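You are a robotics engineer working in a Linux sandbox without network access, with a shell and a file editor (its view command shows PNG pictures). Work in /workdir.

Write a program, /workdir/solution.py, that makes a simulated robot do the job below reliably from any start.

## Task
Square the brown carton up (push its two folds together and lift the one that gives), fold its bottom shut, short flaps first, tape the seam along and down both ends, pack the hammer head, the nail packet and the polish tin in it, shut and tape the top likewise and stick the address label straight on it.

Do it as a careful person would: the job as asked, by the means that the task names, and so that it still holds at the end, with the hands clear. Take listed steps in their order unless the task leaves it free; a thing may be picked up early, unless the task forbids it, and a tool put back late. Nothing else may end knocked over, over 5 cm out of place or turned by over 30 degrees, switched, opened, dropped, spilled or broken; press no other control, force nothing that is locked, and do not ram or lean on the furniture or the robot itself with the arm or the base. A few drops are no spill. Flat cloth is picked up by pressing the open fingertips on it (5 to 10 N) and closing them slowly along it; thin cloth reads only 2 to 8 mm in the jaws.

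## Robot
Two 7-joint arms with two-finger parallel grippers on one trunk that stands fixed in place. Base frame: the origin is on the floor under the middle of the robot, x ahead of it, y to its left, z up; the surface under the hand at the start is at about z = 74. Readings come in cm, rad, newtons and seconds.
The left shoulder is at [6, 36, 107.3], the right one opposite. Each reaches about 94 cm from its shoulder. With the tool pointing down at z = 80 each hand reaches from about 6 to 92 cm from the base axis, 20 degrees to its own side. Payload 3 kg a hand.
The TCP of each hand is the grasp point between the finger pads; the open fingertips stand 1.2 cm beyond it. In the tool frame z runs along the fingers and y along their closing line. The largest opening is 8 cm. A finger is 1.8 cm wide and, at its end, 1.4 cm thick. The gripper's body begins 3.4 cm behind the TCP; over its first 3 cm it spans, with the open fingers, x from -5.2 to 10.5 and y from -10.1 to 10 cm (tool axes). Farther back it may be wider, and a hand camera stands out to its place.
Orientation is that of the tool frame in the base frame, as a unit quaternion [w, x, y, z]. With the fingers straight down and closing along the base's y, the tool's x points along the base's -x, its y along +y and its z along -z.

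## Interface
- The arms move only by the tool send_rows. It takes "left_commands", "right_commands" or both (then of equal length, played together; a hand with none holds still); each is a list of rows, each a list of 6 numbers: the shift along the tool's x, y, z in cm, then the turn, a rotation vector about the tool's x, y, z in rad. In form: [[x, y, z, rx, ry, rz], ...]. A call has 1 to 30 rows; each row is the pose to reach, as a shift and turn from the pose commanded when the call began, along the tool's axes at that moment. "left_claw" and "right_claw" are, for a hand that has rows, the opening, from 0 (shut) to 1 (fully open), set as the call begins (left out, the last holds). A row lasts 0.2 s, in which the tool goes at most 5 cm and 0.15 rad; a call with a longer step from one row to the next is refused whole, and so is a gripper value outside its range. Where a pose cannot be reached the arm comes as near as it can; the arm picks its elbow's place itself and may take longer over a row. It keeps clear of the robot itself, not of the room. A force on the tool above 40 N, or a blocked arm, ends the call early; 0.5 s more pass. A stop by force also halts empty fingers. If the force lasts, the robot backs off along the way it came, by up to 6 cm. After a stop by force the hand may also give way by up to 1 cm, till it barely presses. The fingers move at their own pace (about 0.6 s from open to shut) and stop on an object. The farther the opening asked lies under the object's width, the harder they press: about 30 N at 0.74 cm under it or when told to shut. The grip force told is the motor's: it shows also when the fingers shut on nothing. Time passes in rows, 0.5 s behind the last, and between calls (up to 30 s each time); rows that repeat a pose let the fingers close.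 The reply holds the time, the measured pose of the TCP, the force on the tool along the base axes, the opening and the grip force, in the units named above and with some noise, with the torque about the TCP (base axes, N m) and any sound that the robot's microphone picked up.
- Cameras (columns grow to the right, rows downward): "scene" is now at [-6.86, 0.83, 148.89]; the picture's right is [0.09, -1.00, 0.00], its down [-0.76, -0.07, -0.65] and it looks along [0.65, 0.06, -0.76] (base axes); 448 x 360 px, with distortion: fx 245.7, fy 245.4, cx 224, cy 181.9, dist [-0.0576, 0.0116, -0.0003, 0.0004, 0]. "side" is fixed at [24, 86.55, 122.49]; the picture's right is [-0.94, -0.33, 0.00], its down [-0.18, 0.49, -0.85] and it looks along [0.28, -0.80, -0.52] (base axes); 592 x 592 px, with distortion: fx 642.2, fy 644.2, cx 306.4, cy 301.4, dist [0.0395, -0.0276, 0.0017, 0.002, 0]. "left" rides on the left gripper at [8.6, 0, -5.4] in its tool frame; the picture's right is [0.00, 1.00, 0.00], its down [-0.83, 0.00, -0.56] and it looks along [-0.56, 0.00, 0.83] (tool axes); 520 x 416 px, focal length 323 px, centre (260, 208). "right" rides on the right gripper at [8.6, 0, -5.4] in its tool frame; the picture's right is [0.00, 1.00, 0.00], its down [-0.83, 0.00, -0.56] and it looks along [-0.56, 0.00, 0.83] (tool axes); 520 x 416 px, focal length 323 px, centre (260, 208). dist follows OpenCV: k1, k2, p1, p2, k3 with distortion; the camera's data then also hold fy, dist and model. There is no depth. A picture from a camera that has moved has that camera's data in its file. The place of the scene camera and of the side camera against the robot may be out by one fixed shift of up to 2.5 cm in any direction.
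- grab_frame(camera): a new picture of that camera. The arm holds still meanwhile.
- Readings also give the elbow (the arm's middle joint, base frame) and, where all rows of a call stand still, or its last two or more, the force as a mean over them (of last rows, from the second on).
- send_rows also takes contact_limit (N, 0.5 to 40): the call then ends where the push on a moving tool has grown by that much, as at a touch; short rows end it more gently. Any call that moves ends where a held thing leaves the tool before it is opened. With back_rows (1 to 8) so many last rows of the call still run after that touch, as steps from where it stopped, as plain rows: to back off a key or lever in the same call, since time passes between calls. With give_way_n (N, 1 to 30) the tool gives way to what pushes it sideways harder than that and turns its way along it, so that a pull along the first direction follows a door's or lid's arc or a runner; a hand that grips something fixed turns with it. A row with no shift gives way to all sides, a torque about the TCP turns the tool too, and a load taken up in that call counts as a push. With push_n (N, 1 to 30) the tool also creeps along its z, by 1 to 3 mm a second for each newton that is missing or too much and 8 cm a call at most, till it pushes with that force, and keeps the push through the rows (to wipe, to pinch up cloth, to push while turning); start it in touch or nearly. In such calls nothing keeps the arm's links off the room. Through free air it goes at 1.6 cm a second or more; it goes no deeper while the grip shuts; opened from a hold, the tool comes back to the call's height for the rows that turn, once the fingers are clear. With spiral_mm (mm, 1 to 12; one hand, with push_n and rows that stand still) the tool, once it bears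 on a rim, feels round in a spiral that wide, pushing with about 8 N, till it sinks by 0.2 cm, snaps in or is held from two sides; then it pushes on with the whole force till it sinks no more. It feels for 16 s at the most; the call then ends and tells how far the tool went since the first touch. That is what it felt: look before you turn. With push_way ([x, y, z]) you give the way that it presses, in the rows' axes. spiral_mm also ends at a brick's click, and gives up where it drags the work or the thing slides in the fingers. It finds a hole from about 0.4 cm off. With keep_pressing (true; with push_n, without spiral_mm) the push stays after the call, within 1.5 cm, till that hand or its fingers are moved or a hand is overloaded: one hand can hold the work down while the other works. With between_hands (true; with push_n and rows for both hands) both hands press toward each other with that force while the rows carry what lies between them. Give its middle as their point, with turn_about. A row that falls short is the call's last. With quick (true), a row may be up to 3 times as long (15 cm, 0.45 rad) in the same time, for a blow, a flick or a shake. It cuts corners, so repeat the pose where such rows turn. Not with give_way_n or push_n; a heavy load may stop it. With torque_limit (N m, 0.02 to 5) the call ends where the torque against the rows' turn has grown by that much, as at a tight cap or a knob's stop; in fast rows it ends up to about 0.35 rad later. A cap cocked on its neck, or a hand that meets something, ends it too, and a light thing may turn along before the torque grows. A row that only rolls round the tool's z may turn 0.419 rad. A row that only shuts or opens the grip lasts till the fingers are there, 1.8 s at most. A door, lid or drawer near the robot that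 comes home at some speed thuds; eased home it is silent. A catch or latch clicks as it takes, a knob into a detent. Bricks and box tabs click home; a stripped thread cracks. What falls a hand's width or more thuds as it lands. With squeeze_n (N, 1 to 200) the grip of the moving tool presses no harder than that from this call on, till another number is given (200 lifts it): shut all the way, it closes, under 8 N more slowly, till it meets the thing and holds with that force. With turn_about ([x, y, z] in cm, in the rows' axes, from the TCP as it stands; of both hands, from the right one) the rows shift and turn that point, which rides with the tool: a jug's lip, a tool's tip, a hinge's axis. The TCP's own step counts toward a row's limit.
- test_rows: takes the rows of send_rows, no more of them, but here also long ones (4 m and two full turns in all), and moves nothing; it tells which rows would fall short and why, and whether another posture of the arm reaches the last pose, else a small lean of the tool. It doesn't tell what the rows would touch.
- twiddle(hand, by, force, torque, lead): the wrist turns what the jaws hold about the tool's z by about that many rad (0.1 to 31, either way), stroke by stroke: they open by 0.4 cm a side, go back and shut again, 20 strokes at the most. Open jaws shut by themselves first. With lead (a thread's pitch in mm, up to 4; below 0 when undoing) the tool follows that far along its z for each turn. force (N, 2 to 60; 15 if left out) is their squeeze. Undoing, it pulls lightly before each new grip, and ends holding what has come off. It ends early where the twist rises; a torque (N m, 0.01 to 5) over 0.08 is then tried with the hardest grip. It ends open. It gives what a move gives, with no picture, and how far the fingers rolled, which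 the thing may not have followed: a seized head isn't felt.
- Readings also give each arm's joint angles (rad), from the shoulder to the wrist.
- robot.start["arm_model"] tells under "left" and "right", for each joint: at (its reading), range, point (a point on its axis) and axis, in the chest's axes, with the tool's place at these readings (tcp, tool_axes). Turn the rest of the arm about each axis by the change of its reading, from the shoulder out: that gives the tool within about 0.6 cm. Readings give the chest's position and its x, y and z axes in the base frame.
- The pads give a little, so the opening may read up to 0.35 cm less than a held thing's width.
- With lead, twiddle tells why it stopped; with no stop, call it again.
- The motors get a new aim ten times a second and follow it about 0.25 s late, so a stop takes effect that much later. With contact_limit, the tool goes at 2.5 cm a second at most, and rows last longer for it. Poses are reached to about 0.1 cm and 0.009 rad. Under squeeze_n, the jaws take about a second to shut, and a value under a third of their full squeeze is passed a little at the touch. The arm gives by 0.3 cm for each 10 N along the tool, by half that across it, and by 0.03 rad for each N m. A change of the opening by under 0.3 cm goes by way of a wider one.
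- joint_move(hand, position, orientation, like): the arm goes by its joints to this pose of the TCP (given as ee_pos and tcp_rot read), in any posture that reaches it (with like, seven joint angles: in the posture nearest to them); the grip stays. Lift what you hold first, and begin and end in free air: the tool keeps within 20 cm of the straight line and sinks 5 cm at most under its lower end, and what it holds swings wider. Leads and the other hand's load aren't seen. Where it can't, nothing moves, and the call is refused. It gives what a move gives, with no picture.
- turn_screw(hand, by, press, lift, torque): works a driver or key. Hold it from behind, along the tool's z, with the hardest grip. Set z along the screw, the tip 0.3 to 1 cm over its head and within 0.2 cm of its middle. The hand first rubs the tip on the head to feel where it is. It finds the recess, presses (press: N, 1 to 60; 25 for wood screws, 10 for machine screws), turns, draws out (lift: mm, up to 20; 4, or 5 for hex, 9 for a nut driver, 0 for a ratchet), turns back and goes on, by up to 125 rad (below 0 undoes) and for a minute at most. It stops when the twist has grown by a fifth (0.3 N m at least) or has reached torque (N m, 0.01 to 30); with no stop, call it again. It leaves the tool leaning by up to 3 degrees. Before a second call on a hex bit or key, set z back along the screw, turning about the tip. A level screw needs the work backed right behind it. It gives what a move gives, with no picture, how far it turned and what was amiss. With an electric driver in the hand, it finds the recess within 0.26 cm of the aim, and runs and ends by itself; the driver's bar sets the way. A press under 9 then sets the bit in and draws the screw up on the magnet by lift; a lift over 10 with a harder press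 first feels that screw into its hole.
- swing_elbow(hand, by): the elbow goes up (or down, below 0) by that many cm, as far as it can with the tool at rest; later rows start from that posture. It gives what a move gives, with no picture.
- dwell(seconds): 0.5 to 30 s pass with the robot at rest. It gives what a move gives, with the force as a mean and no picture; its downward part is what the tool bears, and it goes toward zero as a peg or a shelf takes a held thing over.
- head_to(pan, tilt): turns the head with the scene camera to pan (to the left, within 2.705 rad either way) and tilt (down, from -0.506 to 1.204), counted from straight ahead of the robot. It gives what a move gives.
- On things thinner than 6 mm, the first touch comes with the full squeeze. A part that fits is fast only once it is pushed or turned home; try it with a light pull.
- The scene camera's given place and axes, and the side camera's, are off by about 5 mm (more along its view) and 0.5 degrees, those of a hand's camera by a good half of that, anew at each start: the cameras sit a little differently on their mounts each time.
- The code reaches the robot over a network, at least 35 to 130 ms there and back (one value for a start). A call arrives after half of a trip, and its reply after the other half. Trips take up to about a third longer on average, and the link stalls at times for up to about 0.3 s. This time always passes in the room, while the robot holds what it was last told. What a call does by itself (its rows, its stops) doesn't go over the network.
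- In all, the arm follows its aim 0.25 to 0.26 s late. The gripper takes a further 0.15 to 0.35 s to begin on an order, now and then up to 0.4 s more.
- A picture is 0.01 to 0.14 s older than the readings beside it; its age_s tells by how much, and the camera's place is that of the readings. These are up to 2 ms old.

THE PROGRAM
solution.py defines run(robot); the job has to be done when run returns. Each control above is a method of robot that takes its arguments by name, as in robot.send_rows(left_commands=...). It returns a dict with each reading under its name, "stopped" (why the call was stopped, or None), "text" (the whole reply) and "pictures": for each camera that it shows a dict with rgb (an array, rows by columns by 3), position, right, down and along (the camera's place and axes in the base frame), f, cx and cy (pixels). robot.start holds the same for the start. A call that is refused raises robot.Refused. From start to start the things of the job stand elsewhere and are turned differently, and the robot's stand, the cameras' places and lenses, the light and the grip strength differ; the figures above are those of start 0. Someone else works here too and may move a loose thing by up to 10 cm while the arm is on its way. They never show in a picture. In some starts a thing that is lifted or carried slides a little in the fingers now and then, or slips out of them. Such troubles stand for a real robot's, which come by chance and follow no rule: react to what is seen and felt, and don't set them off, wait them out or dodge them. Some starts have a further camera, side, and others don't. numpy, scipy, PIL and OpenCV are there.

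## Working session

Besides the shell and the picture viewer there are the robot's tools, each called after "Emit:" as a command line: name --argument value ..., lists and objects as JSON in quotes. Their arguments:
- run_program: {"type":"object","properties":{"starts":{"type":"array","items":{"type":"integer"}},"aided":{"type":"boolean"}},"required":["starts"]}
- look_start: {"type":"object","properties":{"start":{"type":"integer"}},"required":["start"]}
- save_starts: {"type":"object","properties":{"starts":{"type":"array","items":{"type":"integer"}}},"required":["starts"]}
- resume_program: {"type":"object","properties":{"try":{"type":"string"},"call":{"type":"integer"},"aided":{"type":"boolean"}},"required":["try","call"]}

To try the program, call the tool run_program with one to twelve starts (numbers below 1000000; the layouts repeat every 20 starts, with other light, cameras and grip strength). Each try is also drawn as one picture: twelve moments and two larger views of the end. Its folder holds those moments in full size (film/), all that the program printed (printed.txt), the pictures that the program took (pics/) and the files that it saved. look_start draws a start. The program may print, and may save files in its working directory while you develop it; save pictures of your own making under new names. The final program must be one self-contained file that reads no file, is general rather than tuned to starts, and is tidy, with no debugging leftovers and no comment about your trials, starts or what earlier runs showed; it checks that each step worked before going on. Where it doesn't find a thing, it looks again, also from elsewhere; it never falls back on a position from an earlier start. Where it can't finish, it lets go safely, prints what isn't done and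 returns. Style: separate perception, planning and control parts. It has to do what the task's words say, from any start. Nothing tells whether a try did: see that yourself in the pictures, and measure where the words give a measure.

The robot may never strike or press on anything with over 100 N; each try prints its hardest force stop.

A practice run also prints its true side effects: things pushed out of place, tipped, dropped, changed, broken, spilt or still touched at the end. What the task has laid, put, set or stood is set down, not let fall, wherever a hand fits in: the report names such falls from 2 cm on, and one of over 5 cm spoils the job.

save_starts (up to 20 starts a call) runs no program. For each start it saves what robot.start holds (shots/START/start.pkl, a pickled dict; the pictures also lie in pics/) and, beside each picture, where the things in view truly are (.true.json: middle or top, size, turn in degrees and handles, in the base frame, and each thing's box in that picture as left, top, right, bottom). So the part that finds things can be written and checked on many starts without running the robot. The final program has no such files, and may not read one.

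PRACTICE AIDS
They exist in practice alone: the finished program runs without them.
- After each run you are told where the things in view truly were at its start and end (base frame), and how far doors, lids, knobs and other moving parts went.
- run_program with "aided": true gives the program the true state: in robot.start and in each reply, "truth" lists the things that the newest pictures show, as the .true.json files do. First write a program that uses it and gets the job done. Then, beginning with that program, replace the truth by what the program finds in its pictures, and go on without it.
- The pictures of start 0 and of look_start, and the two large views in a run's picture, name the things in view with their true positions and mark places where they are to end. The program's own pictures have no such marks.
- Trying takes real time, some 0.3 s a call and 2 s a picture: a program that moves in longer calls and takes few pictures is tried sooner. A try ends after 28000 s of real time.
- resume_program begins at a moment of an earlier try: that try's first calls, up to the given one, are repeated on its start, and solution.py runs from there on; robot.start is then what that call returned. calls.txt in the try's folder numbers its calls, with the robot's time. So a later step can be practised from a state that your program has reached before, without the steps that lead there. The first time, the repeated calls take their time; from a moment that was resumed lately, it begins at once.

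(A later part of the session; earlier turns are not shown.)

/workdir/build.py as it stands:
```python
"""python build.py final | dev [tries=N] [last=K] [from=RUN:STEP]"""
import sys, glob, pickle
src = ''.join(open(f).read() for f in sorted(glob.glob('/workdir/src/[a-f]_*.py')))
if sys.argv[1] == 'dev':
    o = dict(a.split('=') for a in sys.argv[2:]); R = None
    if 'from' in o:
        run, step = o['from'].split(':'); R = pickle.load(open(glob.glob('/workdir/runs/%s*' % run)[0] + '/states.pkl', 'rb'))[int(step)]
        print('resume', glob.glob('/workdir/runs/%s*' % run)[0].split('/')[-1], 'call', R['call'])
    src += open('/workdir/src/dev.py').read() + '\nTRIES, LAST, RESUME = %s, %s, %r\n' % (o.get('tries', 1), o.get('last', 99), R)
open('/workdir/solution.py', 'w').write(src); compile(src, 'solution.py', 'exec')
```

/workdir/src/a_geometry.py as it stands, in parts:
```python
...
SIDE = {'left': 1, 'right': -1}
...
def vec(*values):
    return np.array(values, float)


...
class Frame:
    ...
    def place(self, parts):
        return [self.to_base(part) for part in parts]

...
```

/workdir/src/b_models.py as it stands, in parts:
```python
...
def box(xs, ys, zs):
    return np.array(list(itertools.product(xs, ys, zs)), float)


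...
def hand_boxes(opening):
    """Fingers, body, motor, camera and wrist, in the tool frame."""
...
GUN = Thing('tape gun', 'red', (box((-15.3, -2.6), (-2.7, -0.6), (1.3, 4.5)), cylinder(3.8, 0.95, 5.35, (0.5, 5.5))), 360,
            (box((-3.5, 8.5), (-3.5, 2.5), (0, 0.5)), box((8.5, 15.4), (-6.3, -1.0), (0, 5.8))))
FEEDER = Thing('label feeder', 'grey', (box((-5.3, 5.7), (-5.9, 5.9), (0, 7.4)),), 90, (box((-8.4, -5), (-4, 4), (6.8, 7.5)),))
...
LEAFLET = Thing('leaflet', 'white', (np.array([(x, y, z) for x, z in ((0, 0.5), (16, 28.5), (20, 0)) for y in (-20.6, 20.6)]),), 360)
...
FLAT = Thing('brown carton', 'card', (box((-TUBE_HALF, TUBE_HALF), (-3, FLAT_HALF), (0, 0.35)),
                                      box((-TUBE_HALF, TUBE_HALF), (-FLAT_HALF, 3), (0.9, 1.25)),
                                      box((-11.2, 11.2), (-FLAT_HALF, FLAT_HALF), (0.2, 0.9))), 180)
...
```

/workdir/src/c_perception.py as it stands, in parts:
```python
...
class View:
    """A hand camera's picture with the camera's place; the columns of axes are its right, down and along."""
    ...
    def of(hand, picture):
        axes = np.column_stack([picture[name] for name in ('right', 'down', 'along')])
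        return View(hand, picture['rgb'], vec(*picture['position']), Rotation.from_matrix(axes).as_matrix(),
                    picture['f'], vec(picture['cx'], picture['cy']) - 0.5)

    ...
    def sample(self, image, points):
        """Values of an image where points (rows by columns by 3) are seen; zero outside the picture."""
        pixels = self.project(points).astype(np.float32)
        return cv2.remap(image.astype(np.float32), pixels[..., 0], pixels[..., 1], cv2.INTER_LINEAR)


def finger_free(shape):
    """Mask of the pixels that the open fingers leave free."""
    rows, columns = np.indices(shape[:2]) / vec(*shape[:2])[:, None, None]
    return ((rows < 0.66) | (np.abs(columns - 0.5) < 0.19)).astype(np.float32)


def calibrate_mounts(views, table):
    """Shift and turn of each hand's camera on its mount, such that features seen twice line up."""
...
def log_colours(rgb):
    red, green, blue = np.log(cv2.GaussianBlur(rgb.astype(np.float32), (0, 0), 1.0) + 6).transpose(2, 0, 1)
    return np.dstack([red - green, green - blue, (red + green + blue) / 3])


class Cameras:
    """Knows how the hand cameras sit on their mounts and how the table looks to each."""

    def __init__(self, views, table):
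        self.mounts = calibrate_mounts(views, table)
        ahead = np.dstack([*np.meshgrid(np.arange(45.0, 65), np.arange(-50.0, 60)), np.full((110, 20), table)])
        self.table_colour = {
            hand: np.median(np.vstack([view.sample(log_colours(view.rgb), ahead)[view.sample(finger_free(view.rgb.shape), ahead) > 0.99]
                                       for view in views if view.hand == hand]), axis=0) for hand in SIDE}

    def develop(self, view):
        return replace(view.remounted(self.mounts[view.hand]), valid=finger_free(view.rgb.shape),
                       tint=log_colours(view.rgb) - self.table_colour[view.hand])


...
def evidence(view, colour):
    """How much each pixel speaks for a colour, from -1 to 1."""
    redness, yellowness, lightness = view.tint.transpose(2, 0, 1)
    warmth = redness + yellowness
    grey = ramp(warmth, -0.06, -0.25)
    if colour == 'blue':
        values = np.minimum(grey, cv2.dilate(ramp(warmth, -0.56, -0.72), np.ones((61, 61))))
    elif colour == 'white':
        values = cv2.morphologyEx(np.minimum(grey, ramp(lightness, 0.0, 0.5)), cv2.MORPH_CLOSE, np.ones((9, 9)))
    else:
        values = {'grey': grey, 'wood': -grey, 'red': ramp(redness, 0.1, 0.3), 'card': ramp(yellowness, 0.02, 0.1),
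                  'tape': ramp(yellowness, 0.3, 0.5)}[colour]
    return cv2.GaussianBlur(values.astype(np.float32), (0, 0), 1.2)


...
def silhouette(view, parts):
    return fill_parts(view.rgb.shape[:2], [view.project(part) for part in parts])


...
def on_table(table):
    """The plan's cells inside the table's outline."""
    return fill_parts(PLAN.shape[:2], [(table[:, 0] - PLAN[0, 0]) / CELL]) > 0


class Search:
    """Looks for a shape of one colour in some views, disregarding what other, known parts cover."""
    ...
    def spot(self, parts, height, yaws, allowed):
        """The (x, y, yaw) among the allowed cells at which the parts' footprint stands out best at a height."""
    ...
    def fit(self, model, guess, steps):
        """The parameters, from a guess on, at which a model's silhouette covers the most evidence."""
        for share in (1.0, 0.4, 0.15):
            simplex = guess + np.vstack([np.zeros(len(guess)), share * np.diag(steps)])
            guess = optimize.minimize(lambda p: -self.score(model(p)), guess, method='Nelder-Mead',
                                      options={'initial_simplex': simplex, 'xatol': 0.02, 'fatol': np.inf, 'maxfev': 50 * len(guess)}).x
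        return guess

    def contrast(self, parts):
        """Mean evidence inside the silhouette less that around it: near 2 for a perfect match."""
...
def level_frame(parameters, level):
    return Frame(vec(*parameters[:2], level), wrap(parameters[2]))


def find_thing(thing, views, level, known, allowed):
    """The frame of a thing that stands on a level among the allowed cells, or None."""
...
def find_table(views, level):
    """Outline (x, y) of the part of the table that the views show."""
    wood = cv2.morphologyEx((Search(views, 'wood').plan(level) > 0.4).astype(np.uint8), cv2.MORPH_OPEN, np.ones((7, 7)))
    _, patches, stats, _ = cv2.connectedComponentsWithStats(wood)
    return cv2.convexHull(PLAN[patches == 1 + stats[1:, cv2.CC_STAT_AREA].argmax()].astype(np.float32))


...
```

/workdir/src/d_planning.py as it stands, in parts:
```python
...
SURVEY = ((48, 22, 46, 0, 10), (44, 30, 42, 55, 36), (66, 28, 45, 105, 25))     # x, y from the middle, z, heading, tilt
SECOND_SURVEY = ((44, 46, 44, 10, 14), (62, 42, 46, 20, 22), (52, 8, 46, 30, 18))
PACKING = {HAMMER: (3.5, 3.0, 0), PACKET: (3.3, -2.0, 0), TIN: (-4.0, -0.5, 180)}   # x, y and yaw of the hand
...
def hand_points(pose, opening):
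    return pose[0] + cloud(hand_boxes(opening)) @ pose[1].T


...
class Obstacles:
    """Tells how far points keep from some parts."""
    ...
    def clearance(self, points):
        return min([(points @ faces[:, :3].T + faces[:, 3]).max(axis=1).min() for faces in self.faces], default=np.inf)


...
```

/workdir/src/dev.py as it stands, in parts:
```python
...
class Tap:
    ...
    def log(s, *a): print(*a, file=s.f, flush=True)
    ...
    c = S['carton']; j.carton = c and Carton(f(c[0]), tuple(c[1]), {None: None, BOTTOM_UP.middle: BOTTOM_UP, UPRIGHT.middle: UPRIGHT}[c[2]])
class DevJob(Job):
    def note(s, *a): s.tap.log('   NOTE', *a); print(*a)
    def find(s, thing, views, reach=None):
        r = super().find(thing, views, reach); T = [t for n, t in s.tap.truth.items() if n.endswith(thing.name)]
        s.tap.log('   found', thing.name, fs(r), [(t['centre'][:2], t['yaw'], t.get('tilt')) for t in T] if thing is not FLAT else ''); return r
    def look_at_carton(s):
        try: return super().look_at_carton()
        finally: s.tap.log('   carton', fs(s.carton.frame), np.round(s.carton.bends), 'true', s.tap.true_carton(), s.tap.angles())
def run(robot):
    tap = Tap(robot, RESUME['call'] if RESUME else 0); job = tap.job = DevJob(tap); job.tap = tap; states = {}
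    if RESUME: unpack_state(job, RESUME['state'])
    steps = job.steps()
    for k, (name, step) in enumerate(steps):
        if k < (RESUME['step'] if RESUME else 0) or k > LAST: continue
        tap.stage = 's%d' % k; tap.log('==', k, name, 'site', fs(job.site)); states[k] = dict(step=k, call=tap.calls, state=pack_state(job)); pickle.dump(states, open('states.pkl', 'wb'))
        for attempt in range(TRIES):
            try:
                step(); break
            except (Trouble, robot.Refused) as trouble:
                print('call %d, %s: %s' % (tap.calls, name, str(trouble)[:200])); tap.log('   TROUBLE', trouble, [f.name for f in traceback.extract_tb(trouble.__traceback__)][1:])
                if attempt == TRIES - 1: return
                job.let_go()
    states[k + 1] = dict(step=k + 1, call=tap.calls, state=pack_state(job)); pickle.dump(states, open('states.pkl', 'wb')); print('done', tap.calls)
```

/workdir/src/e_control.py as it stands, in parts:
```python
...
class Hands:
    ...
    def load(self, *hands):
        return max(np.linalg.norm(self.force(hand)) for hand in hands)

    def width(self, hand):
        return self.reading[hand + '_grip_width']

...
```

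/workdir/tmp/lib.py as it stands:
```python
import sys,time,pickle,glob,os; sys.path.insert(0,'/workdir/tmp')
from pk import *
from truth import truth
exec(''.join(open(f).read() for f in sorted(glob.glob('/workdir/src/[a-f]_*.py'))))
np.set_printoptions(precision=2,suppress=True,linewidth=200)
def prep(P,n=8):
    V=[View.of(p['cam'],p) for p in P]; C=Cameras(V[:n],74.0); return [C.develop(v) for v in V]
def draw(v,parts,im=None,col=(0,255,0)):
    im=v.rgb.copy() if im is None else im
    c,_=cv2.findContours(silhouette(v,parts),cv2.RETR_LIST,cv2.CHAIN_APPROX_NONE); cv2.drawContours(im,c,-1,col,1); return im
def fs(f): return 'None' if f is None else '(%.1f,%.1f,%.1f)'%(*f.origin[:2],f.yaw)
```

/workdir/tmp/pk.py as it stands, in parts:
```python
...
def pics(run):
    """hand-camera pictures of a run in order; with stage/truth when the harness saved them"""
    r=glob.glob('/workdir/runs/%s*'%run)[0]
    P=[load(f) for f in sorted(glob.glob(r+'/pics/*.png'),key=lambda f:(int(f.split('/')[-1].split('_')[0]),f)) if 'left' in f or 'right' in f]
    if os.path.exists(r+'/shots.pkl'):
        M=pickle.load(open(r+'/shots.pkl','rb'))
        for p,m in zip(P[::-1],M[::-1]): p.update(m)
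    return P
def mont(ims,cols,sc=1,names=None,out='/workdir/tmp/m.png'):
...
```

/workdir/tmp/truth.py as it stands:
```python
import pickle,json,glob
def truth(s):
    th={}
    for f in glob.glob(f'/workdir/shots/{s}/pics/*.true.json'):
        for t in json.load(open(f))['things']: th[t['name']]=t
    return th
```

View /workdir/tmp/m.png

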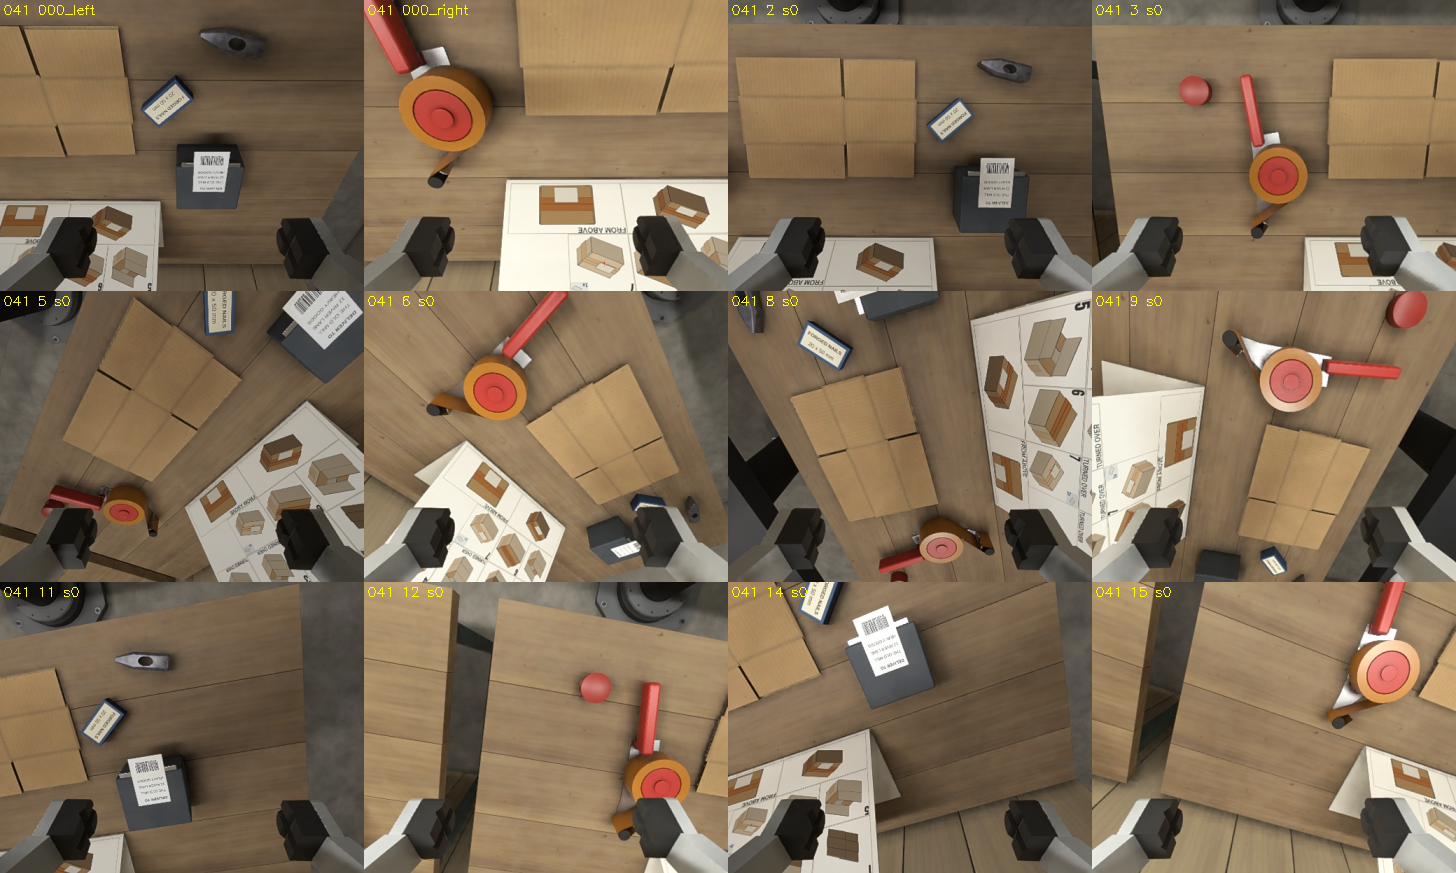

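```bash
cd /workdir && cat > tmp/t1.py <<'E'
exec(open('/workdir/tmp/lib.py').read())
P=pics('041'); V=prep(P)[:8]
table=find_table(V,74.0)
known=[]
for th in (LEAFLET,GUN):
    f=find_thing(th,V,74.0,known,on_table(table)); known+=f.place(th.bulk)
S=Search(V,'card',known)
g=S.spot(FLAT.parts,75.2,np.arange(0,180,8),on_table(table)); print(g)
m=lambda p: level_frame(p,74.0).place(FLAT.parts)
f=S.fit(m,g,(1,1,5)); print(f,S.contrast(m(f)))
for v in V:
    s=silhouette(v,m(f))>0; o=(cv2.dilate(s.astype(np.uint8),np.ones((31,31)))>0)&~s
    print(v.hand,np.median(v.tint[s],0),np.median(v.tint[o],0))
mont([np.uint8((x+1)*127) for x in S.maps]+[np.uint8(np.clip(128+v.tint[...,1]*600,0,255)) for v in V],4,0.6)
E
python tmp/t1.py
```

```text
[51. 12.  0.]
[51.22 12.11 -0.16] 0.9324304248879188
left [0.01 0.05 0.11] [-0.02 -0.05 -0.09]
right [0.01 0.07 0.13] [-0.02 -0.03 -0.09]
left [0.01 0.05 0.14] [-0.02 -0.05 -0.09]
right [0.01 0.07 0.07] [-0.02 -0.03 -0.19]
left [0.01 0.05 0.01] [-0.02 -0.05 -0.16]
right [0.01 0.06 0.13] [-0.02 -0.03 -0.11]
left [0.01 0.05 0.19] [-0.03 -0.06 -0.01]
right [0.01 0.06 0.12] [-0.02 -0.03 -0.11]
```

View /workdir/tmp/m.png

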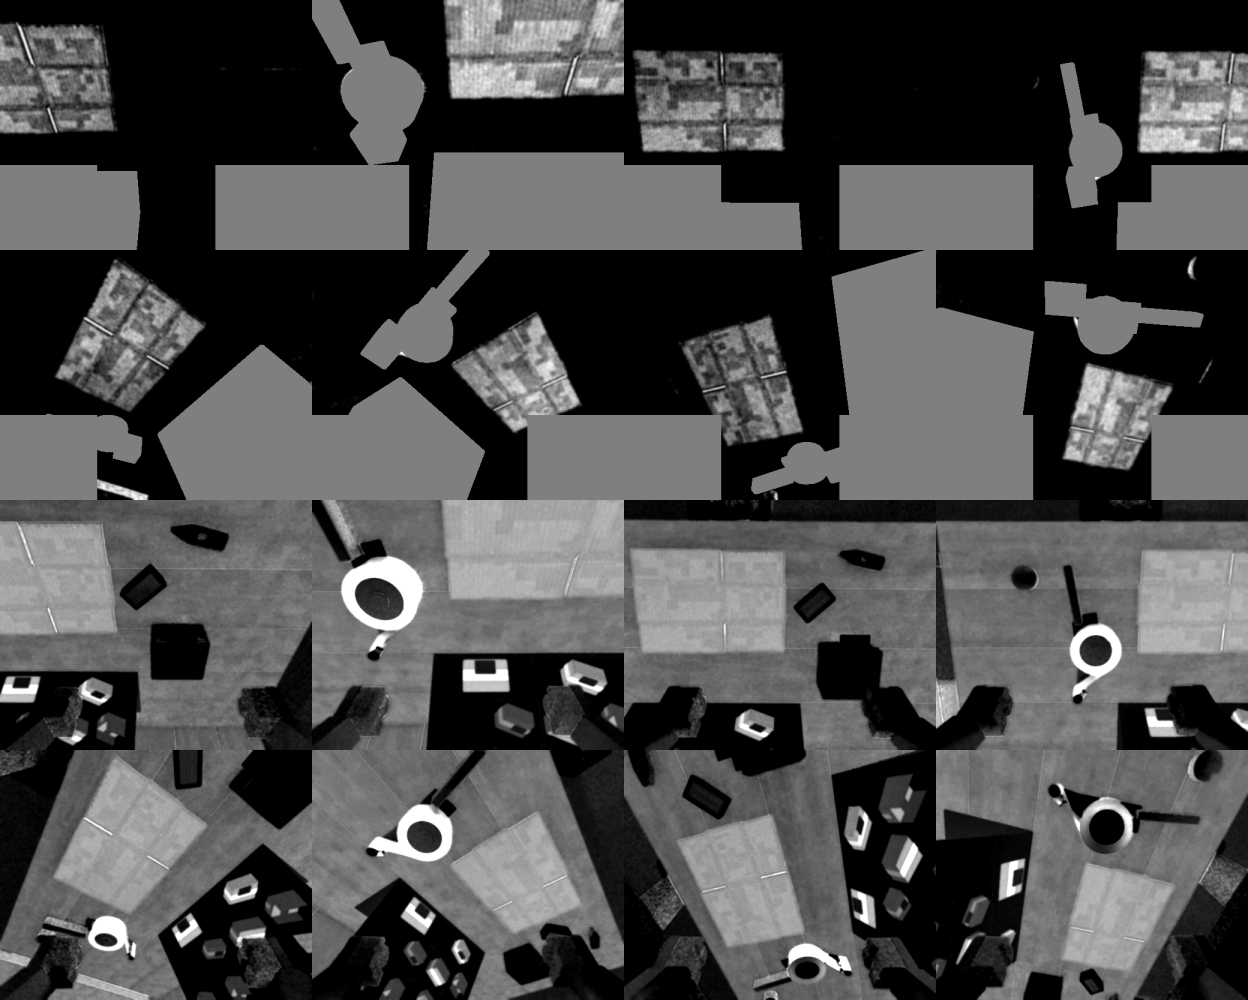

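```bash
cd /workdir && python - <<'E'
import re
p='src/c_perception.py'; s=open(p).read()
old=s[s.index("class Cameras:"):s.index("    def develop(self, view):")]
new='''def table_colour(views, table):
    """Log colour of the bare table: of the brown that one camera's views show there, the part that is less yellow than card."""
    ahead = np.dstack([*np.meshgrid(np.arange(45.0, 65), np.arange(-50.0, 60)), np.full((110, 20), table)])
    colours = np.vstack([view.sample(log_colours(view.rgb), ahead)[view.sample(finger_free(view.rgb.shape), ahead) > 0.99]
                         for view in views])
    brown = colours[np.abs(colours[:, 0] - np.median(colours[:, 0])) < 0.07]
    return np.median(brown[np.abs(brown[:, 1] - np.percentile(brown[:, 1], 20)) < 0.04], axis=0)


class Cameras:
    """Knows how the hand cameras sit on their mounts and how the table looks to each."""

    def __init__(self, views, table):
        self.mounts = calibrate_mounts(views, table)
        self.table_colour = {hand: table_colour([view for view in views if view.hand == hand], table) for hand in SIDE}

'''
s=s.replace(old,new); open(p,'w').write(s)
p='src/d_planning.py'; s=open(p).read()
s=s.replace("(52, 8, 46, 30, 18))","(40, 21, 50, 25, 22))"); open(p,'w').write(s)
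E
cat > tmp/t2.py <<'E'
exec(open('/workdir/tmp/lib.py').read())
for run in ('041','040_start8','040_start10','040_start15'):
    P=pics(run); V=prep(P)[:8]
    table=find_table(V,74.0); known=[]
    for th in (LEAFLET,GUN):
        f=find_thing(th,V,74.0,known,on_table(table)); known+=f.place(th.bulk)
    f=find_thing(FLAT,V,74.0,known,on_table(table)); print(run,fs(f),Search(V,'card',known).contrast(f.place(FLAT.parts)))
    for v in V[2:4]:
        s=silhouette(v,f.place(FLAT.parts))>0; o=(cv2.dilate(s.astype(np.uint8),np.ones((31,31)))>0)&~s
        print('  ',v.hand,np.median(v.tint[s],0),np.median(v.tint[o],0))
for k in range(20):
    o=''
    S=pickle.load(open('/workdir/shots/%d/start.pkl'%k,'rb')); T=truth(k)
    a,b=vec(*T['brown carton']['centre']),vec(*T['brown carton back wall']['centre']) 
    for h in SIDE:
        v=View.of(h,S['pictures'][h]); c=table_colour([v],74.0); t=log_colours(v.rgb)-c
        s=(silhouette(v,[(a+b)/2+box((-7,7),(-7,7),(0,))])>0)&(finger_free(v.rgb.shape)>0)
        o+=' %s %s n%d'%(c[:2],np.median(t[s],0)[:2] if s.sum() else '',s.sum())
    print(k,o)
E
python tmp/t2.py
```

```text
041 (51.2,12.0,-0.2) 1.7062861384025525
   left [0.03 0.1  0.3 ] [-0.   -0.01  0.06]
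   right [0.03 0.1  0.15] [ 0.   0.  -0.1]
040_start8 (58.6,9.4,92.3) 1.6679996254922447
   left [0.03 0.1  0.24] [-0.   -0.01  0.11]
   right [0.02 0.1  0.13] [-0.01 -0.01 -0.02]
040_start10 (64.5,4.7,22.3) 1.6389315560966513
   left [0.03 0.09 0.2 ] [-0.   -0.01 -0.06]
   right [0.02 0.09 0.23] [-0. -0. -0.]
040_start15 (46.4,-0.6,125.3) 1.6552897302223095
   left [0.03 0.1  0.22] [-0.   -0.01  0.03]
   right [0.02 0.09 0.24] [-0.   -0.    0.04]
0  [0.18 0.26] [0.03 0.09] n11075 [0.18 0.26] [0.02 0.1 ] n18651
1  [0.27 0.31] [0.03 0.09] n8871 [0.22 0.31] [0.02 0.09] n14734
2  [0.21 0.3 ] [0.03 0.09] n4651 [0.21 0.29]  n0
3  [0.19 0.26] [0.04 0.09] n5687 [0.24 0.31] [0.03 0.1 ] n13841
4  [0.12 0.19]  n0 [0.2  0.26] [0.02 0.09] n21895
5  [0.17 0.25] [0.03 0.09] n7698 [0.17 0.26] [0.03 0.09] n9185
6  [0.17 0.22]  n0 [0.17 0.21] [0.03 0.09] n12231
7  [0.25 0.29] [0.03 0.1 ] n2258 [0.25 0.32]  n0Traceback (most recent call last):
  File "/workdir/tmp/t2.py", line 14, in <module>
    a,b=vec(*T['brown carton']['centre']),vec(*T['brown carton back wall']['centre'])
             ~^^^^^^^^^^^^^^^^
KeyError: 'brown carton'
```

```bash
cd /workdir && sed -i "s/'card': ramp(yellowness, 0.02, 0.1)/'card': ramp(yellowness, 0.015, 0.08)/" src/c_perception.py && python - <<'E'
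p='src/dev.py'; s=open(p).read()
s=s.replace("""class DevJob(Job):
""","""class DevHands(Hands):
    def _paths(s, ways, *a):
        paths = super()._paths(ways, *a); n = len(next(iter(paths.values()))); worst = 99; room = 99
        fixed = Obstacles([p for t, F in s.job.places.items() if t in (LEAFLET, FEEDER) for p in F.place(t.bulk)])
        for k in sorted(set(range(0, n, 3)) | {n - 1}):
            P = {h: paths[h][k] if h in paths else s.aim[h] for h in SIDE}
            if np.linalg.norm(P['left'][0] - P['right'][0]) < 40:
                worst = min(worst, Obstacles([P['left'][0] + b @ P['left'][1].T for b in hand_boxes(s.width('left'))]).clearance(hand_points(P['right'], s.width('right'))))
            for h in paths: room = min(room, fixed.clearance(hand_points(P[h], s.width(h))))
        if worst < 3 or room < 1.5: s.robot.log('      near: hands %.1f fixed %.1f' % (worst, room))
        return paths
class DevJob(Job):
""")
s=s.replace("job.tap = tap; states = {}","job.tap = tap; states = {}; job.hands = DevHands(tap); job.hands.job = job")
open(p,'w').write(s)
E
python build.py dev
```

```text
(no output)
```

Emit:
run_program --starts '[0]' --aided true

```text
start 0: the program ran to its end; ended at 145 s after 43 calls; force stops 0; side effects: none; picture: runs/042_start0/film.png
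truly, at the start (base frame, cm): brown carton middle [51.0, 19.0, 74.2], turned -90.0 degrees; hammer head middle [41.1, 45.2, 75.5], turned -103.0 degrees; brown carton inside top [47.0, 19.0, 81.3], turned -90.0 degrees; nail packet middle [50.7, 35.5, 75.4], turned -49.0 degrees; polish tin middle [45.3, -30.5, 75.6], turned -61.0 degrees; address label middle [61.3, 43.0, 81.5], turned -90.0 degrees; brown carton back top flap middle [59.1, 5.0, 75.1], turned to 0.0 degrees (shut 90.0, open 0.0); brown carton back wall middle [51.0, 5.0, 75.1], turned to 178.0 degrees (shut 90.0, open 0.0); red tape gun middle [57.4, -16.6, 76.9], turned 10.0 degrees; brown carton back bottom flap middle [42.9, 5.0, 75.1], turned to 0.0 degrees (shut 90.0, open 0.0); brown carton front top flap middle [59.1, 19.0, 74.2], turned to 0.0 degrees (shut 90.0, open 0.0); brown carton left top flap middle [58.7, 22.0, 74.8], turned to 0.0 degrees (shut 90.0, open 0.0); brown carton left wall middle [51.0, 22.0, 74.8], turned to 2.0 degrees (shut 90.0, open 0.0); brown carton left bottom flap middle [43.3, 22.0, 74.8], turned to 0.0 degrees (shut 90.0, open 0.0); brown carton front bottom flap middle [42.9, 19.0, 74.2], turned to 0.0 degrees (shut 90.0, open 0.0); label feeder middle [65.1, 43.0, 77.7], turned -90.0 degrees
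truly, at the end (base frame, cm): brown carton middle [41.0, 12.9, 74.2], turned -90.0 degrees; hammer head middle [41.1, 45.2, 75.5], turned -103.0 degrees; brown carton inside top [37.0, 12.8, 81.3], turned -90.0 degrees; nail packet middle [48.8, 46.2, 75.4], turned -49.0 degrees; polish tin middle [45.3, -30.5, 75.6], turned -61.0 degrees; address label middle [61.3, 43.0, 81.5], turned -90.0 degrees; brown carton back top flap middle [49.2, 6.7, 87.1], turned to 0.0 degrees (shut 90.0, open 0.0); brown carton back wall middle [41.1, 6.7, 87.1], turned to 116.4 degrees (shut 90.0, open 0.0); brown carton right top flap middle [48.9, -0.3, 80.5], turned to 0.0 degrees (shut 90.0, open 0.0); brown carton left wall middle [40.9, 19.9, 80.7], turned to 63.6 degrees (shut 90.0, open 0.0); brown carton left bottom flap middle [33.2, 19.9, 80.7], turned to 0.0 degrees (shut 90.0, open 0.0); brown carton back bottom flap middle [32.9, 6.6, 87.1], turned to 0.0 degrees (shut 90.0, open 0.0); brown carton left top flap middle [48.7, 20.0, 80.7], turned to 0.0 degrees (shut 90.0, open 0.0); brown carton right wall middle [41.1, -0.4, 80.6], turned to 63.6 degrees (shut 90.0, open 0.0); red tape gun middle [57.4, -16.6, 76.9], turned 10.0 degrees; brown carton right bottom flap middle [33.4, -0.5, 80.5], turned to 0.0 degrees (shut 90.0, open 0.0)
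truly, parts that move: brown carton back top flap turns from 90 (shut) to 0 (open) degrees: 0 at the start, 0 to 0 on the way, 0 at the end; brown carton back wall turns from 90 (shut) to 0 (open) degrees: 178 at the start, 45 to 178 on the way, 116.4 at the end; brown carton back bottom flap turns from 90 (shut) to 0 (open) degrees: 0 at the start, 0 to 0 on the way, 0 at the end; brown carton front top flap turns from 90 (shut) to 0 (open) degrees: 0 at the start, 0 to 0.2 on the way, 0.2 at the end; brown carton left top flap turns from 90 (shut) to 0 (open) degrees: 0 at the start, 0 to 0 on the way, 0 at the end; brown carton left wall turns from 90 (shut) to 0 (open) degrees: 2 at the start, 2 to 135 on the way, 63.6 at the end; brown carton left bottom flap turns from 90 (shut) to 0 (open) degrees: 0 at the start, 0 to 0 on the way, 0 at the end; brown carton front bottom flap turns from 90 (shut) to 0 (open) degrees: 0 at the start, 0 to 0.4 on the way, 0.4 at the end
call 43, square the carton up: the carton is not square
```

```bash
cd /workdir && cat runs/042_start0/log.txt | cut -c1-260; ls -t /workdir/dev | head -40 | tr '\n' ' '; cat dev/e7.py
```

```text
== 0 find the things site None
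1 s0 send   L[53.7 27.9 37.5] F[-0.2 -0.4 -0.6] T0.03 w7.99 R[53.6 -16.  37.6] F[0.2 0.4 -0.1] T0.03 w8.03  
2 s0 picture left
3 s0 picture right
4 s0 send   L[49. 28.8 36.8] F[-0.1 -0.9 -0.1] T0.04 w7.99 R[49. -16.8 36.9] F[0.2 -0.5 0.2] T0.02 w8.03  
5 s0 picture left
6 s0 picture right
7 s0 send   L[64.1 26.7 38.3] F[0.  0.2 -0.2] T0.05 w7.99 R[64. -14.7 38.3] F[0.2 -0.6 -0.5] T0.04 w8.03  
8 s0 picture left
9 s0 picture right
   found leaflet (76.4,11.8,-0.1) [([85.9, 12.0], -90.0, 0)]
   found label feeder (65.2,43.0,0.1) [([65.1, 43.0], -90.0, 0)]
   found tape gun (57.5,-16.7,10.6) [([57.4, -16.6], 10.0, 0)]
   found brown carton (51.2,12.0,-0.1) 
   found polish tin (45.3,-30.6,2.0) [([45.3, -30.5], -61.0, 0)]
   found nail packet (50.8,35.4,132.1) [([50.7, 35.5], -49.0, 0)]
   found hammer head (41.3,45.3,-102.6) [([41.1, 45.2], -103.0, 0)]
== 1 lay the flat carton in a free place site (45.0,11.0,0.0)
10 s1 send   L[50.7 35.5 16.9] F[1.1 -0.5 0.6] T0.02 w7.99  
11 s1 picture left
   found nail packet (50.8,35.5,131.0) [([50.7, 35.5], -49.0, 0)]
12 s1 send   L[50.8 35.5 4.7] F[-0.4 0.5 -0.3] T0.04 w0.01  
13 s1 send p  L[50.8 35.5 4. ] F[-2.8 0.2 7.8] T0.07 w0.01  
      near: hands 99.0 fixed 0.9
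14 s1 send p  L[48.9 46.2 4. ] F[-1.3 -2.3 9.1] T0.07 w0.01  
15 s1 send   L[48.8 46.4 16.7] F[0.  0.6 -0.6] T0.03 w0.01  
16 s1 send   L[48.8 46.4 16.7] F[0.6 -0.3 0.8] T0.04 w8.06  
17 s1 picture left
   found nail packet (49.0,46.1,131.4) [([48.8, 46.2], -49.0, 0)]
18 s1 send   L[37.8 26.7 32.8] F[0.2 0.1 0.3] T0.03 w8.06 R[53.5 -4.9 32.8] F[0.2 -0.4 0.1] T0.04 w8.03  
19 s1 picture left
20 s1 picture right
   found brown carton (51.2,12.0,-0.4) 
21 s1 send   L[51.2 21.1 3.4] F[-0.4 -0.4 -0.3] T0.02 w2.49 R[51.1 3.1 3.4] F[-0.6 -0.2 -0.2] T0.02 w2.45  
22 s1 send p  L[51.1 21.1 2.2] F[-2.6 1.8 6.2] T0.09 w2.49 R[51.2 3.  2.4] F[-3.2 -2.1 11.7] T0.01 w2.43  
23 s1 send p  L[41. 23.  2.2] F[0.6 -2.3 7.5] T0.12 w2.49 R[41.1 5.  2.4] F[0.4 -4.  9.3] T0.11 w2.46  
24 s1 send   L[37.8 26.7 32.6] F[-0.3 0.4 0.3] T0.03 w8.01 R[53.6 -4.8 32.7] F[-0.6 0.  0. ] T0.03 w8.00  
25 s1 picture left
26 s1 picture right
   found brown carton (41.2,14.0,0.2) 
== 2 square the carton up site (45.0,11.0,0.0)
27 s2 send   L[41. 33.7 2. ] F[-0.6 0.3 0.6] T0.03 w8.01 R[41.2 -5.3 2.3] F[0.1 0.1 0.4] T0.04 w8.00  
28 s2 send p  L[41. 33.7 1.4] F[-0.5 -0.7 0.2] T0.02 w8.01 R[41.2 -5.2 1.5] F[0.8 -0.3 -0.1] T0.04 w8.00  
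29 s2 send   L[41. 32.8 1.6] F[-0.6 0.4 -0.2] T0.04 w8.01 R[41.2 -4.3 1.9] F[-0.1 0.7 0. ] T0.00 w8.00  
30 s2 send   L[41. 32.1 1.6] F[-0.8 5.8 0.1] T0.10 w7.99 R[41.2 -3.6 1.9] F[0. -5.1 0.1] T0.04 w8.00  
31 s2 send   L[41. 32.1 1.6] F[-0.4 4.4 -1.1] T0.08 w7.99 R[41.2 -3.6 3. ] F[0.5 -4.2 -0.4] T0.05 w8.00  
32 s2 send   L[41. 32.  1.6] F[-1. 16.3 -0.1] T0.26 w7.99 R[41.2 -3.6 3. ] F[ 0.5 -15.6  0. ] T0.18 w8.00  
33 s2 send   L[41. 32.4 1.6] F[-0.7 11.  0.6] T0.20 w7.99 R[41.2 -3.  6.8] F[ 0.3 -11.5  2.2] T0.17 w8.00  
34 s2 send   L[-0.1 11.6 1.6] F[0.9 3.6 -1.8] T0.13 w7.99 R[ 0. -15.9 14.2] F[-2. -9.6 20.4] T0.32 w8.00  
35 s2 send   L[-0.1 8.6 12.2] F[-0.8 2.5 0.7] T0.09 w8.00 R[ 0.2 -10.  15. ] F[-2.1 -0.9 32.8] T0.62 w8.00  
36 s2 send   L[-0.1 7.8 13.3] F[0.1 3.8 -3.2] T0.04 w7.96 R[0.2 -9.4 14.9] F[-1.5 -3.8 33.3] T0.54 w8.00  
37 s2 dwel   L[-0.  7.8 13.3] F[-0.4 4. -2.3] T0.05 w7.96 R[0.3 -9.4 14.9] F[0.3 -4.3 34.3] T0.53 w8.00  
38 s2 send   L[-0.2 11.5 4.8] F[-0.2 0.5 1. ] T0.04 w7.94 R[ 0.3 -14.9 14.5] F[ 1.4 -10.3 31.3] T0.24 w8.00  
39 s2 send   L[-0.1 16.5 7.7] F[0.2 -0.1 -0.5] T0.01 w7.94 R[-0. -20.8 13.2] F[0.2 -0.5 -0.4] T0.06 w8.00  
40 s2 send   L[-3.4 15.7 32.6] F[-0.7 0.1 -0.3] T0.04 w7.94 R[12.3 -16.  32.5] F[0.2 -0.5 -0.5] T0.06 w8.00  
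41 s2 join   L[-3.3 15.5 32.6] F[-0. -0.5 -0.2] T0.04 w7.94 R[12.4 -15.9 32.5] F[-0.8 -0.2 -0.1] T0.05 w8.00  
42 s2 picture left
43 s2 picture right
   carton (41.3,9.3,0.4) [63.] true (41.0,9.8,0.9) bbf=0 btf=0 bw=116 fbf=0 ftf=0 lbf=0 ltf=0 lw=64 rbf=0 rtf=0 rw=64
   TROUBLE the carton is not square ['square_up', 'check']
f1.py e29.py e28.py e27.py e26.py base.py e25.py e24.py e23.py e22.py e21.py e20.py e19.py e18.py e17.py e16.py e15.py e14.py e13.py e12.py e11.py e10.py e9.py e7.py e8.py e6.py e5.py e4.py e3.py e2.py e1.py def run(robot):
    b = Bot(robot)
    X, Ay = 48.0, 27.6
    def servo(F):
        for i in range(5):
            f = -b.force('right')[1]
            if abs(f - F) < 1.3: break
            b.go('right', (b.cmd['right'][0] + [0, np.clip((F - f) * 0.06, -1, 0.5), 0], None), hold=1, v=0.25)
    ll, zl, lr, zr = 4, 74.2, -4, 74.35
    RL = lean([0, -1, 0], ll, True); RR = lean([0, 1, 0], lr, False)
    l = lambda y, z: tip([X, y, z], RL, (0.9, 0, 1.2)); r = lambda y, z: tip([X, y, z], RR, (-0.9, 0, 1.2))
    b.move(left=[l(Ay + 1.5, zl + 1), l(Ay + 1.5, zl), l(Ay + 0.05, zl)], right=[r(Ay - 35.5, zr + 2), r(Ay - 35.5, zr), r(Ay - 34.1, zr)], v=1, hold=1)
    servo(10)
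    b.go('right', (b.cmd['right'][0] + [0, 0, 1.2], None), v=0.3, hold=1)
    b.pic('scene')
    for F in (14, 18, 22, 26, 30, 34):
        servo(F); a = ph(b); print(F, a)
        if a > 3.5: break
    servo(7); b.show('gave'); print(ph(b))
    def pose(phi, tau, By, th, lag, rl, pre):
        f, t = np.radians(phi - tau), np.radians(tau)
        B = A(X, By, 74.38); w = A(0, -np.cos(f), np.sin(f)); n = A(0, np.sin(f), np.cos(f))
        Ap = B + 20 * A(0, np.cos(t), np.sin(t)); C = B + 14 * w
        dz = 1.8 * np.sin(np.radians(min(th, 48))) - 0.3
        h = (dz - 0.36 * np.cos(f)) / np.sin(f)
        P = Ap + A(0, (max(h, 0) * w + 0.36 * n)[1] - pre, dz)
        return tip(P, lean([0, -1, 0], th), (0.9, 0, 1.2)), tip(C + [0, -0.36 * np.sin(f) + pre, 0], lean([0, 1, 0], rl, False), (-0.9, 0, 1.2 - lag))
    def track(keys):
        L, R = [], []
        for k0, k1 in zip(keys, keys[1:]):
            n = int(max(abs(k1[0] - k0[0]) / 2, abs(k1[3] - k0[3]) / 4, abs(k1[2] - k0[2]) / 1, 1))
            for s in np.arange(1, n + 1) / n:
                l, r = pose(*(A(*k0) + (A(*k1) - A(*k0)) * s)); L.append(l); R.append(r)
        rep = b.play(dict(left=L + L[-1:] * 3, right=R + R[-1:] * 3)); b.show(keys[-1][0]); state(b, name='k%d' % keys[-1][0])
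        return not rep['stopped']
    B0 = Ay - 20
    K = [(7, 0, B0, 4, 0.5, -4, 0.3), (24, 0, B0, 4, 0.7, 0, 0.25), (30, 0, B0 - 7, 4, 0.75, 0, 0.2), (50, 0, B0 - 10, 25, 0.75, 0, 0.15), (65, 0, B0 - 10, 45, 0.9, 0, 0.1), (80, 0, B0 - 10, 48, 2, 0, 0.1),
         (100, 18, B0 - 10, 60, 2, 0, 0.1), (140, 42, B0 - 10, 75, 2, 15, 0.1), (101, 16, B0 - 10, 65, 2, 5, 0), (85, 10, B0 - 10, 60, 2, 0, 0)]
    l0, r0 = pose(*K[0]); b.move(left=[l0], right=[r0], v=0.3)
    for k in range(len(K) - 1):
        if not track(K[k:k + 2]): return
    b.move(left=[(b.cmd['left'][0] + [0, 5, 3], None)], right=[(b.cmd['right'][0] + [0, -6, 0], None)], v=0.5)
    state(b, name='rel')
```

View /workdir/runs/042_start0/film.png

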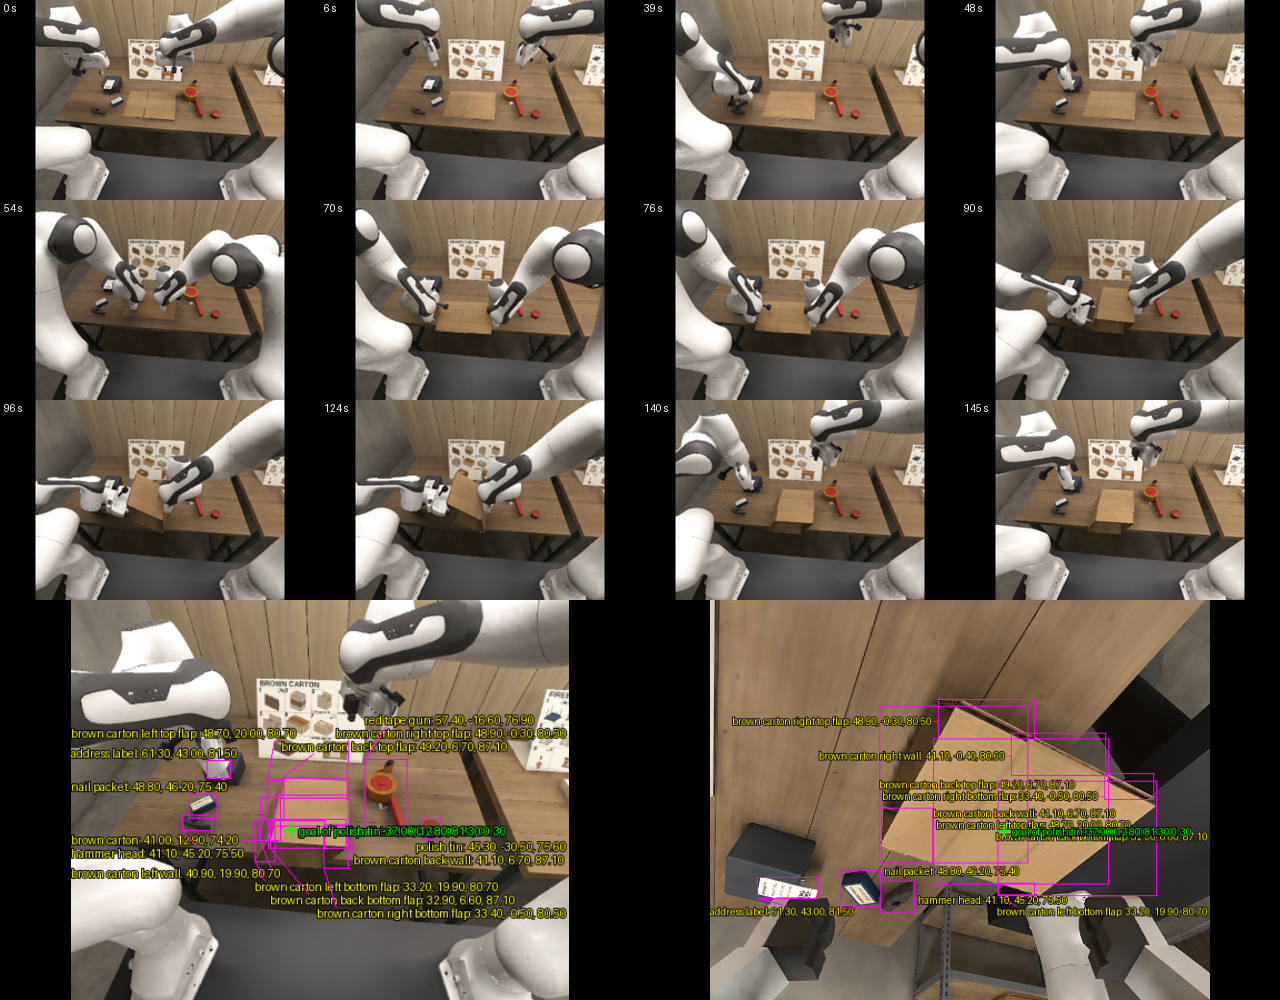

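```bash
cd /workdir && cut -c1-250 runs/016*/printed.txt | tail -32; grep -h " p " runs/040*/log.txt | cut -c1-200 | head -20; grep -n "claw\|grip" runs/009*/calls.txt | head -5 | cut -c1-300; head -8 runs/016*/calls.txt | cut -c1-200
```

```text
14 2.0
18 6.0
gave t=25.9 L [47.9 28.9 75.3] F[-0.5  8.   0.6] w4.79 | R [48.1 -6.8 76.7] F[ 1.  -7.8 -0.5] w4.80
6.2
24 t=29.8 L [47.9 28.9 75.3] F[-1.  12.1 -0.7] w4.83 | R [48.  -6.4 80.5] F[  0.2 -12.9   2.1] w4.80
[k24] Bb=0 Bt=0 Bw=173 Fb=0 Ft=0 Lb=0 Lt=0 lw=7 | carton [48.1, 18.0, 75.3] y-90.0 t6 | inside [44.1, 18.8, 82.4] y-90.0 tNone
30 t=32.6 L [47.8 21.8 75.3] F[-0.5  4.9 -1.8] w4.83 | R [ 48.1 -12.6  81.9] F[-0.1 -4.8  0.8] w4.80
[k30] Bb=0 Bt=0 Bw=152 Fb=0 Ft=0 Lb=0 Lt=0 lw=28 | carton [48.0, 10.8, 74.3] y-90.0 t0 | inside [44.0, 10.9, 81.4] y-90.0 tNone
50 t=36.1 L [48.  19.  75.6] F[ 0.5  6.  -1.9] w4.83 | R [ 48.1 -12.6  85.7] F[-0.7 -5.4  3. ] w4.80
[k50] Bb=0 Bt=0 Bw=129 Fb=0 Ft=0 Lb=0 Lt=0 Rb=0 lw=51 | carton [48.1, 7.7, 74.5] y-90.0 t2 | inside [44.1, 7.5, 81.7] y-90.0 tNone
65 t=38.9 L [47.9 18.9 75.6] F[ 0.2  2.  -1. ] w4.80 | R [48.  -9.5 87.4] F[-0.1 -1.8  0.4] w4.80
[k65] Bb=0 Bt=0 Bw=111 Fb=0 Ft=0 Lb=0 Lt=0 Rb=0 lw=69 | carton [48.0, 7.5, 74.7] y-90.0 t3 | inside [44.1, 7.1, 81.9] y-90.0 tNone
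80 t=41.7 L [47.9 19.2 75.6] F[-0.3  2.5 -0.9] w4.80 | R [48.  -6.  87.5] F[-0.4 -2.8  3.5] w4.80
[k80] Bb=0 Bt=0 Bw=97 Fb=0 Ft=0 Lb=0 Lt=0 Rb=0 lw=83 | carton [48.0, 7.8, 74.8] y-90.0 t3 | inside [44.1, 7.3, 81.9] y-90.0 tNone
100 t=45.2 L [47.9 18.2 81.4] F[-0.3  1.3 -0.9] w4.80 | R [48.1 -5.5 87.5] F[ 0.5 -2.2  3. ] w4.80
[k100] Bb=0 Bt=0 Bw=78 Fb=0 Ft=0 Lb=0 Lt=0 Rb=0 lw=102 | carton [48.1, 7.5, 77.8] y-90.0 t21 | inside [44.1, 4.9, 84.5] y-90.0 tNone
140 t=50.6 L [48.1 15.1 88.4] F[-1.1 17.9  2.5] w4.80 | R [48.3 -2.  87.2] F[  0.3 -17.6   0.9] w4.80
[k140] Bb=0 Bt=0 Bw=45 Fb=0 Ft=0 Lb=0 Lt=0 Rb=0 lw=135 | carton [48.3, 6.9, 81.4] y-90.0 t47 | inside [44.3, 1.6, 86.3] y-90.0 tNone
101 t=55.8 L [47.9 18.6 80.7] F[-0.5 -1.1 -1.2] w4.80 | R [48.  -4.8 87.5] F[ 0.  -0.6  0.4] w4.80
[k101] Bb=0 Bt=0 Bw=78 Fb=0 Ft=0 Lb=0 Lt=0 lw=102 | carton [48.0, 7.8, 77.5] y-90.0 t19 | inside [44.0, 5.4, 84.3] y-90.0 tNone
85 t=58.8 L [47.9 18.9 78.7] F[ 0.1  0.2 -0.6] w4.80 | R [48.1 -7.2 87.1] F[0.5 0.  0.6] w4.80
[k85] Bb=0 Bt=0 Bw=93 Fb=0 Ft=0 Lb=0 Lt=0 lw=87 | carton [48.0, 7.7, 76.5] y-90.0 t13 | inside [44.1, 6.1, 83.4] y-90.0 tNone
[rel] Bb=0 Bt=0 Bw=100 Fb=0 Ft=0 Lb=0 Lt=0 lw=80 | carton [48.0, 8.2, 74.2] y-90.0 t0 | inside [44.1, 8.3, 81.3] y-90.0 tNone
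12 slide send_ p  L[64.4  4.8 76.4] F[0.  2.9 7.7] T[-0.02, 0.02, 0.0] w7.99  
13 slide send_ p  L[65.1  5.9 76.4] F[ 0.2 -1.3  9.6] T[-0.23, 0.02, 0.11] w7.99  
12 slide send_ p  L[46.5 -0.8 76.4] F[-0.2  3.4  7.6] T[-0.01, 0.05, -0.04] w7.99  
13 slide send_ p  L[40.1  1.  76.4] F[2.6 0.5 8.1] T[0.09, 0.08, 0.01] w7.93  
20 drag send_ p  L[34.6 25.2 78.2] F[-1.9  1.2  9.1] T[-0.04, -0.02, 0.01] w0.00 LIM j4 0.10  
21 drag send_ p  L[29.7 29.  78.2] F[ 2.3 -2.9  8.6] T[-0.04, -0.05, 0.04] w0.00 LIM j4 0.02  
12 slide send_ p  L[58.4  9.2 76.4] F[-3.6  2.7  9.2] T[0.02, 0.1, -0.04] w7.99  
13 slide send_ p  L[55.  11.1 76.4] F[0.3 0.9 8.6] T[0.08, 0.12, -0.17] w7.99  
20 drag send_ p  L[51.8 46.9 78.2] F[-4.  -0.7  7.3] T[0.02, 0.02, 0.01] w0.00  
21 drag send_ p  L[47.  50.8 78.2] F[ 2.4 -0.5  5.9] T[0.0, 0.02, -0.04] w0.00  
1 3.3 s send_rows
2 5.0 s send_rows
3 7.4 s send_rows
4 7.5 s grab_frame
5 10.8 s send_rows
6 14.4 s send_rows
7 15.6 s send_rows
8 16.9 s send_rows
```

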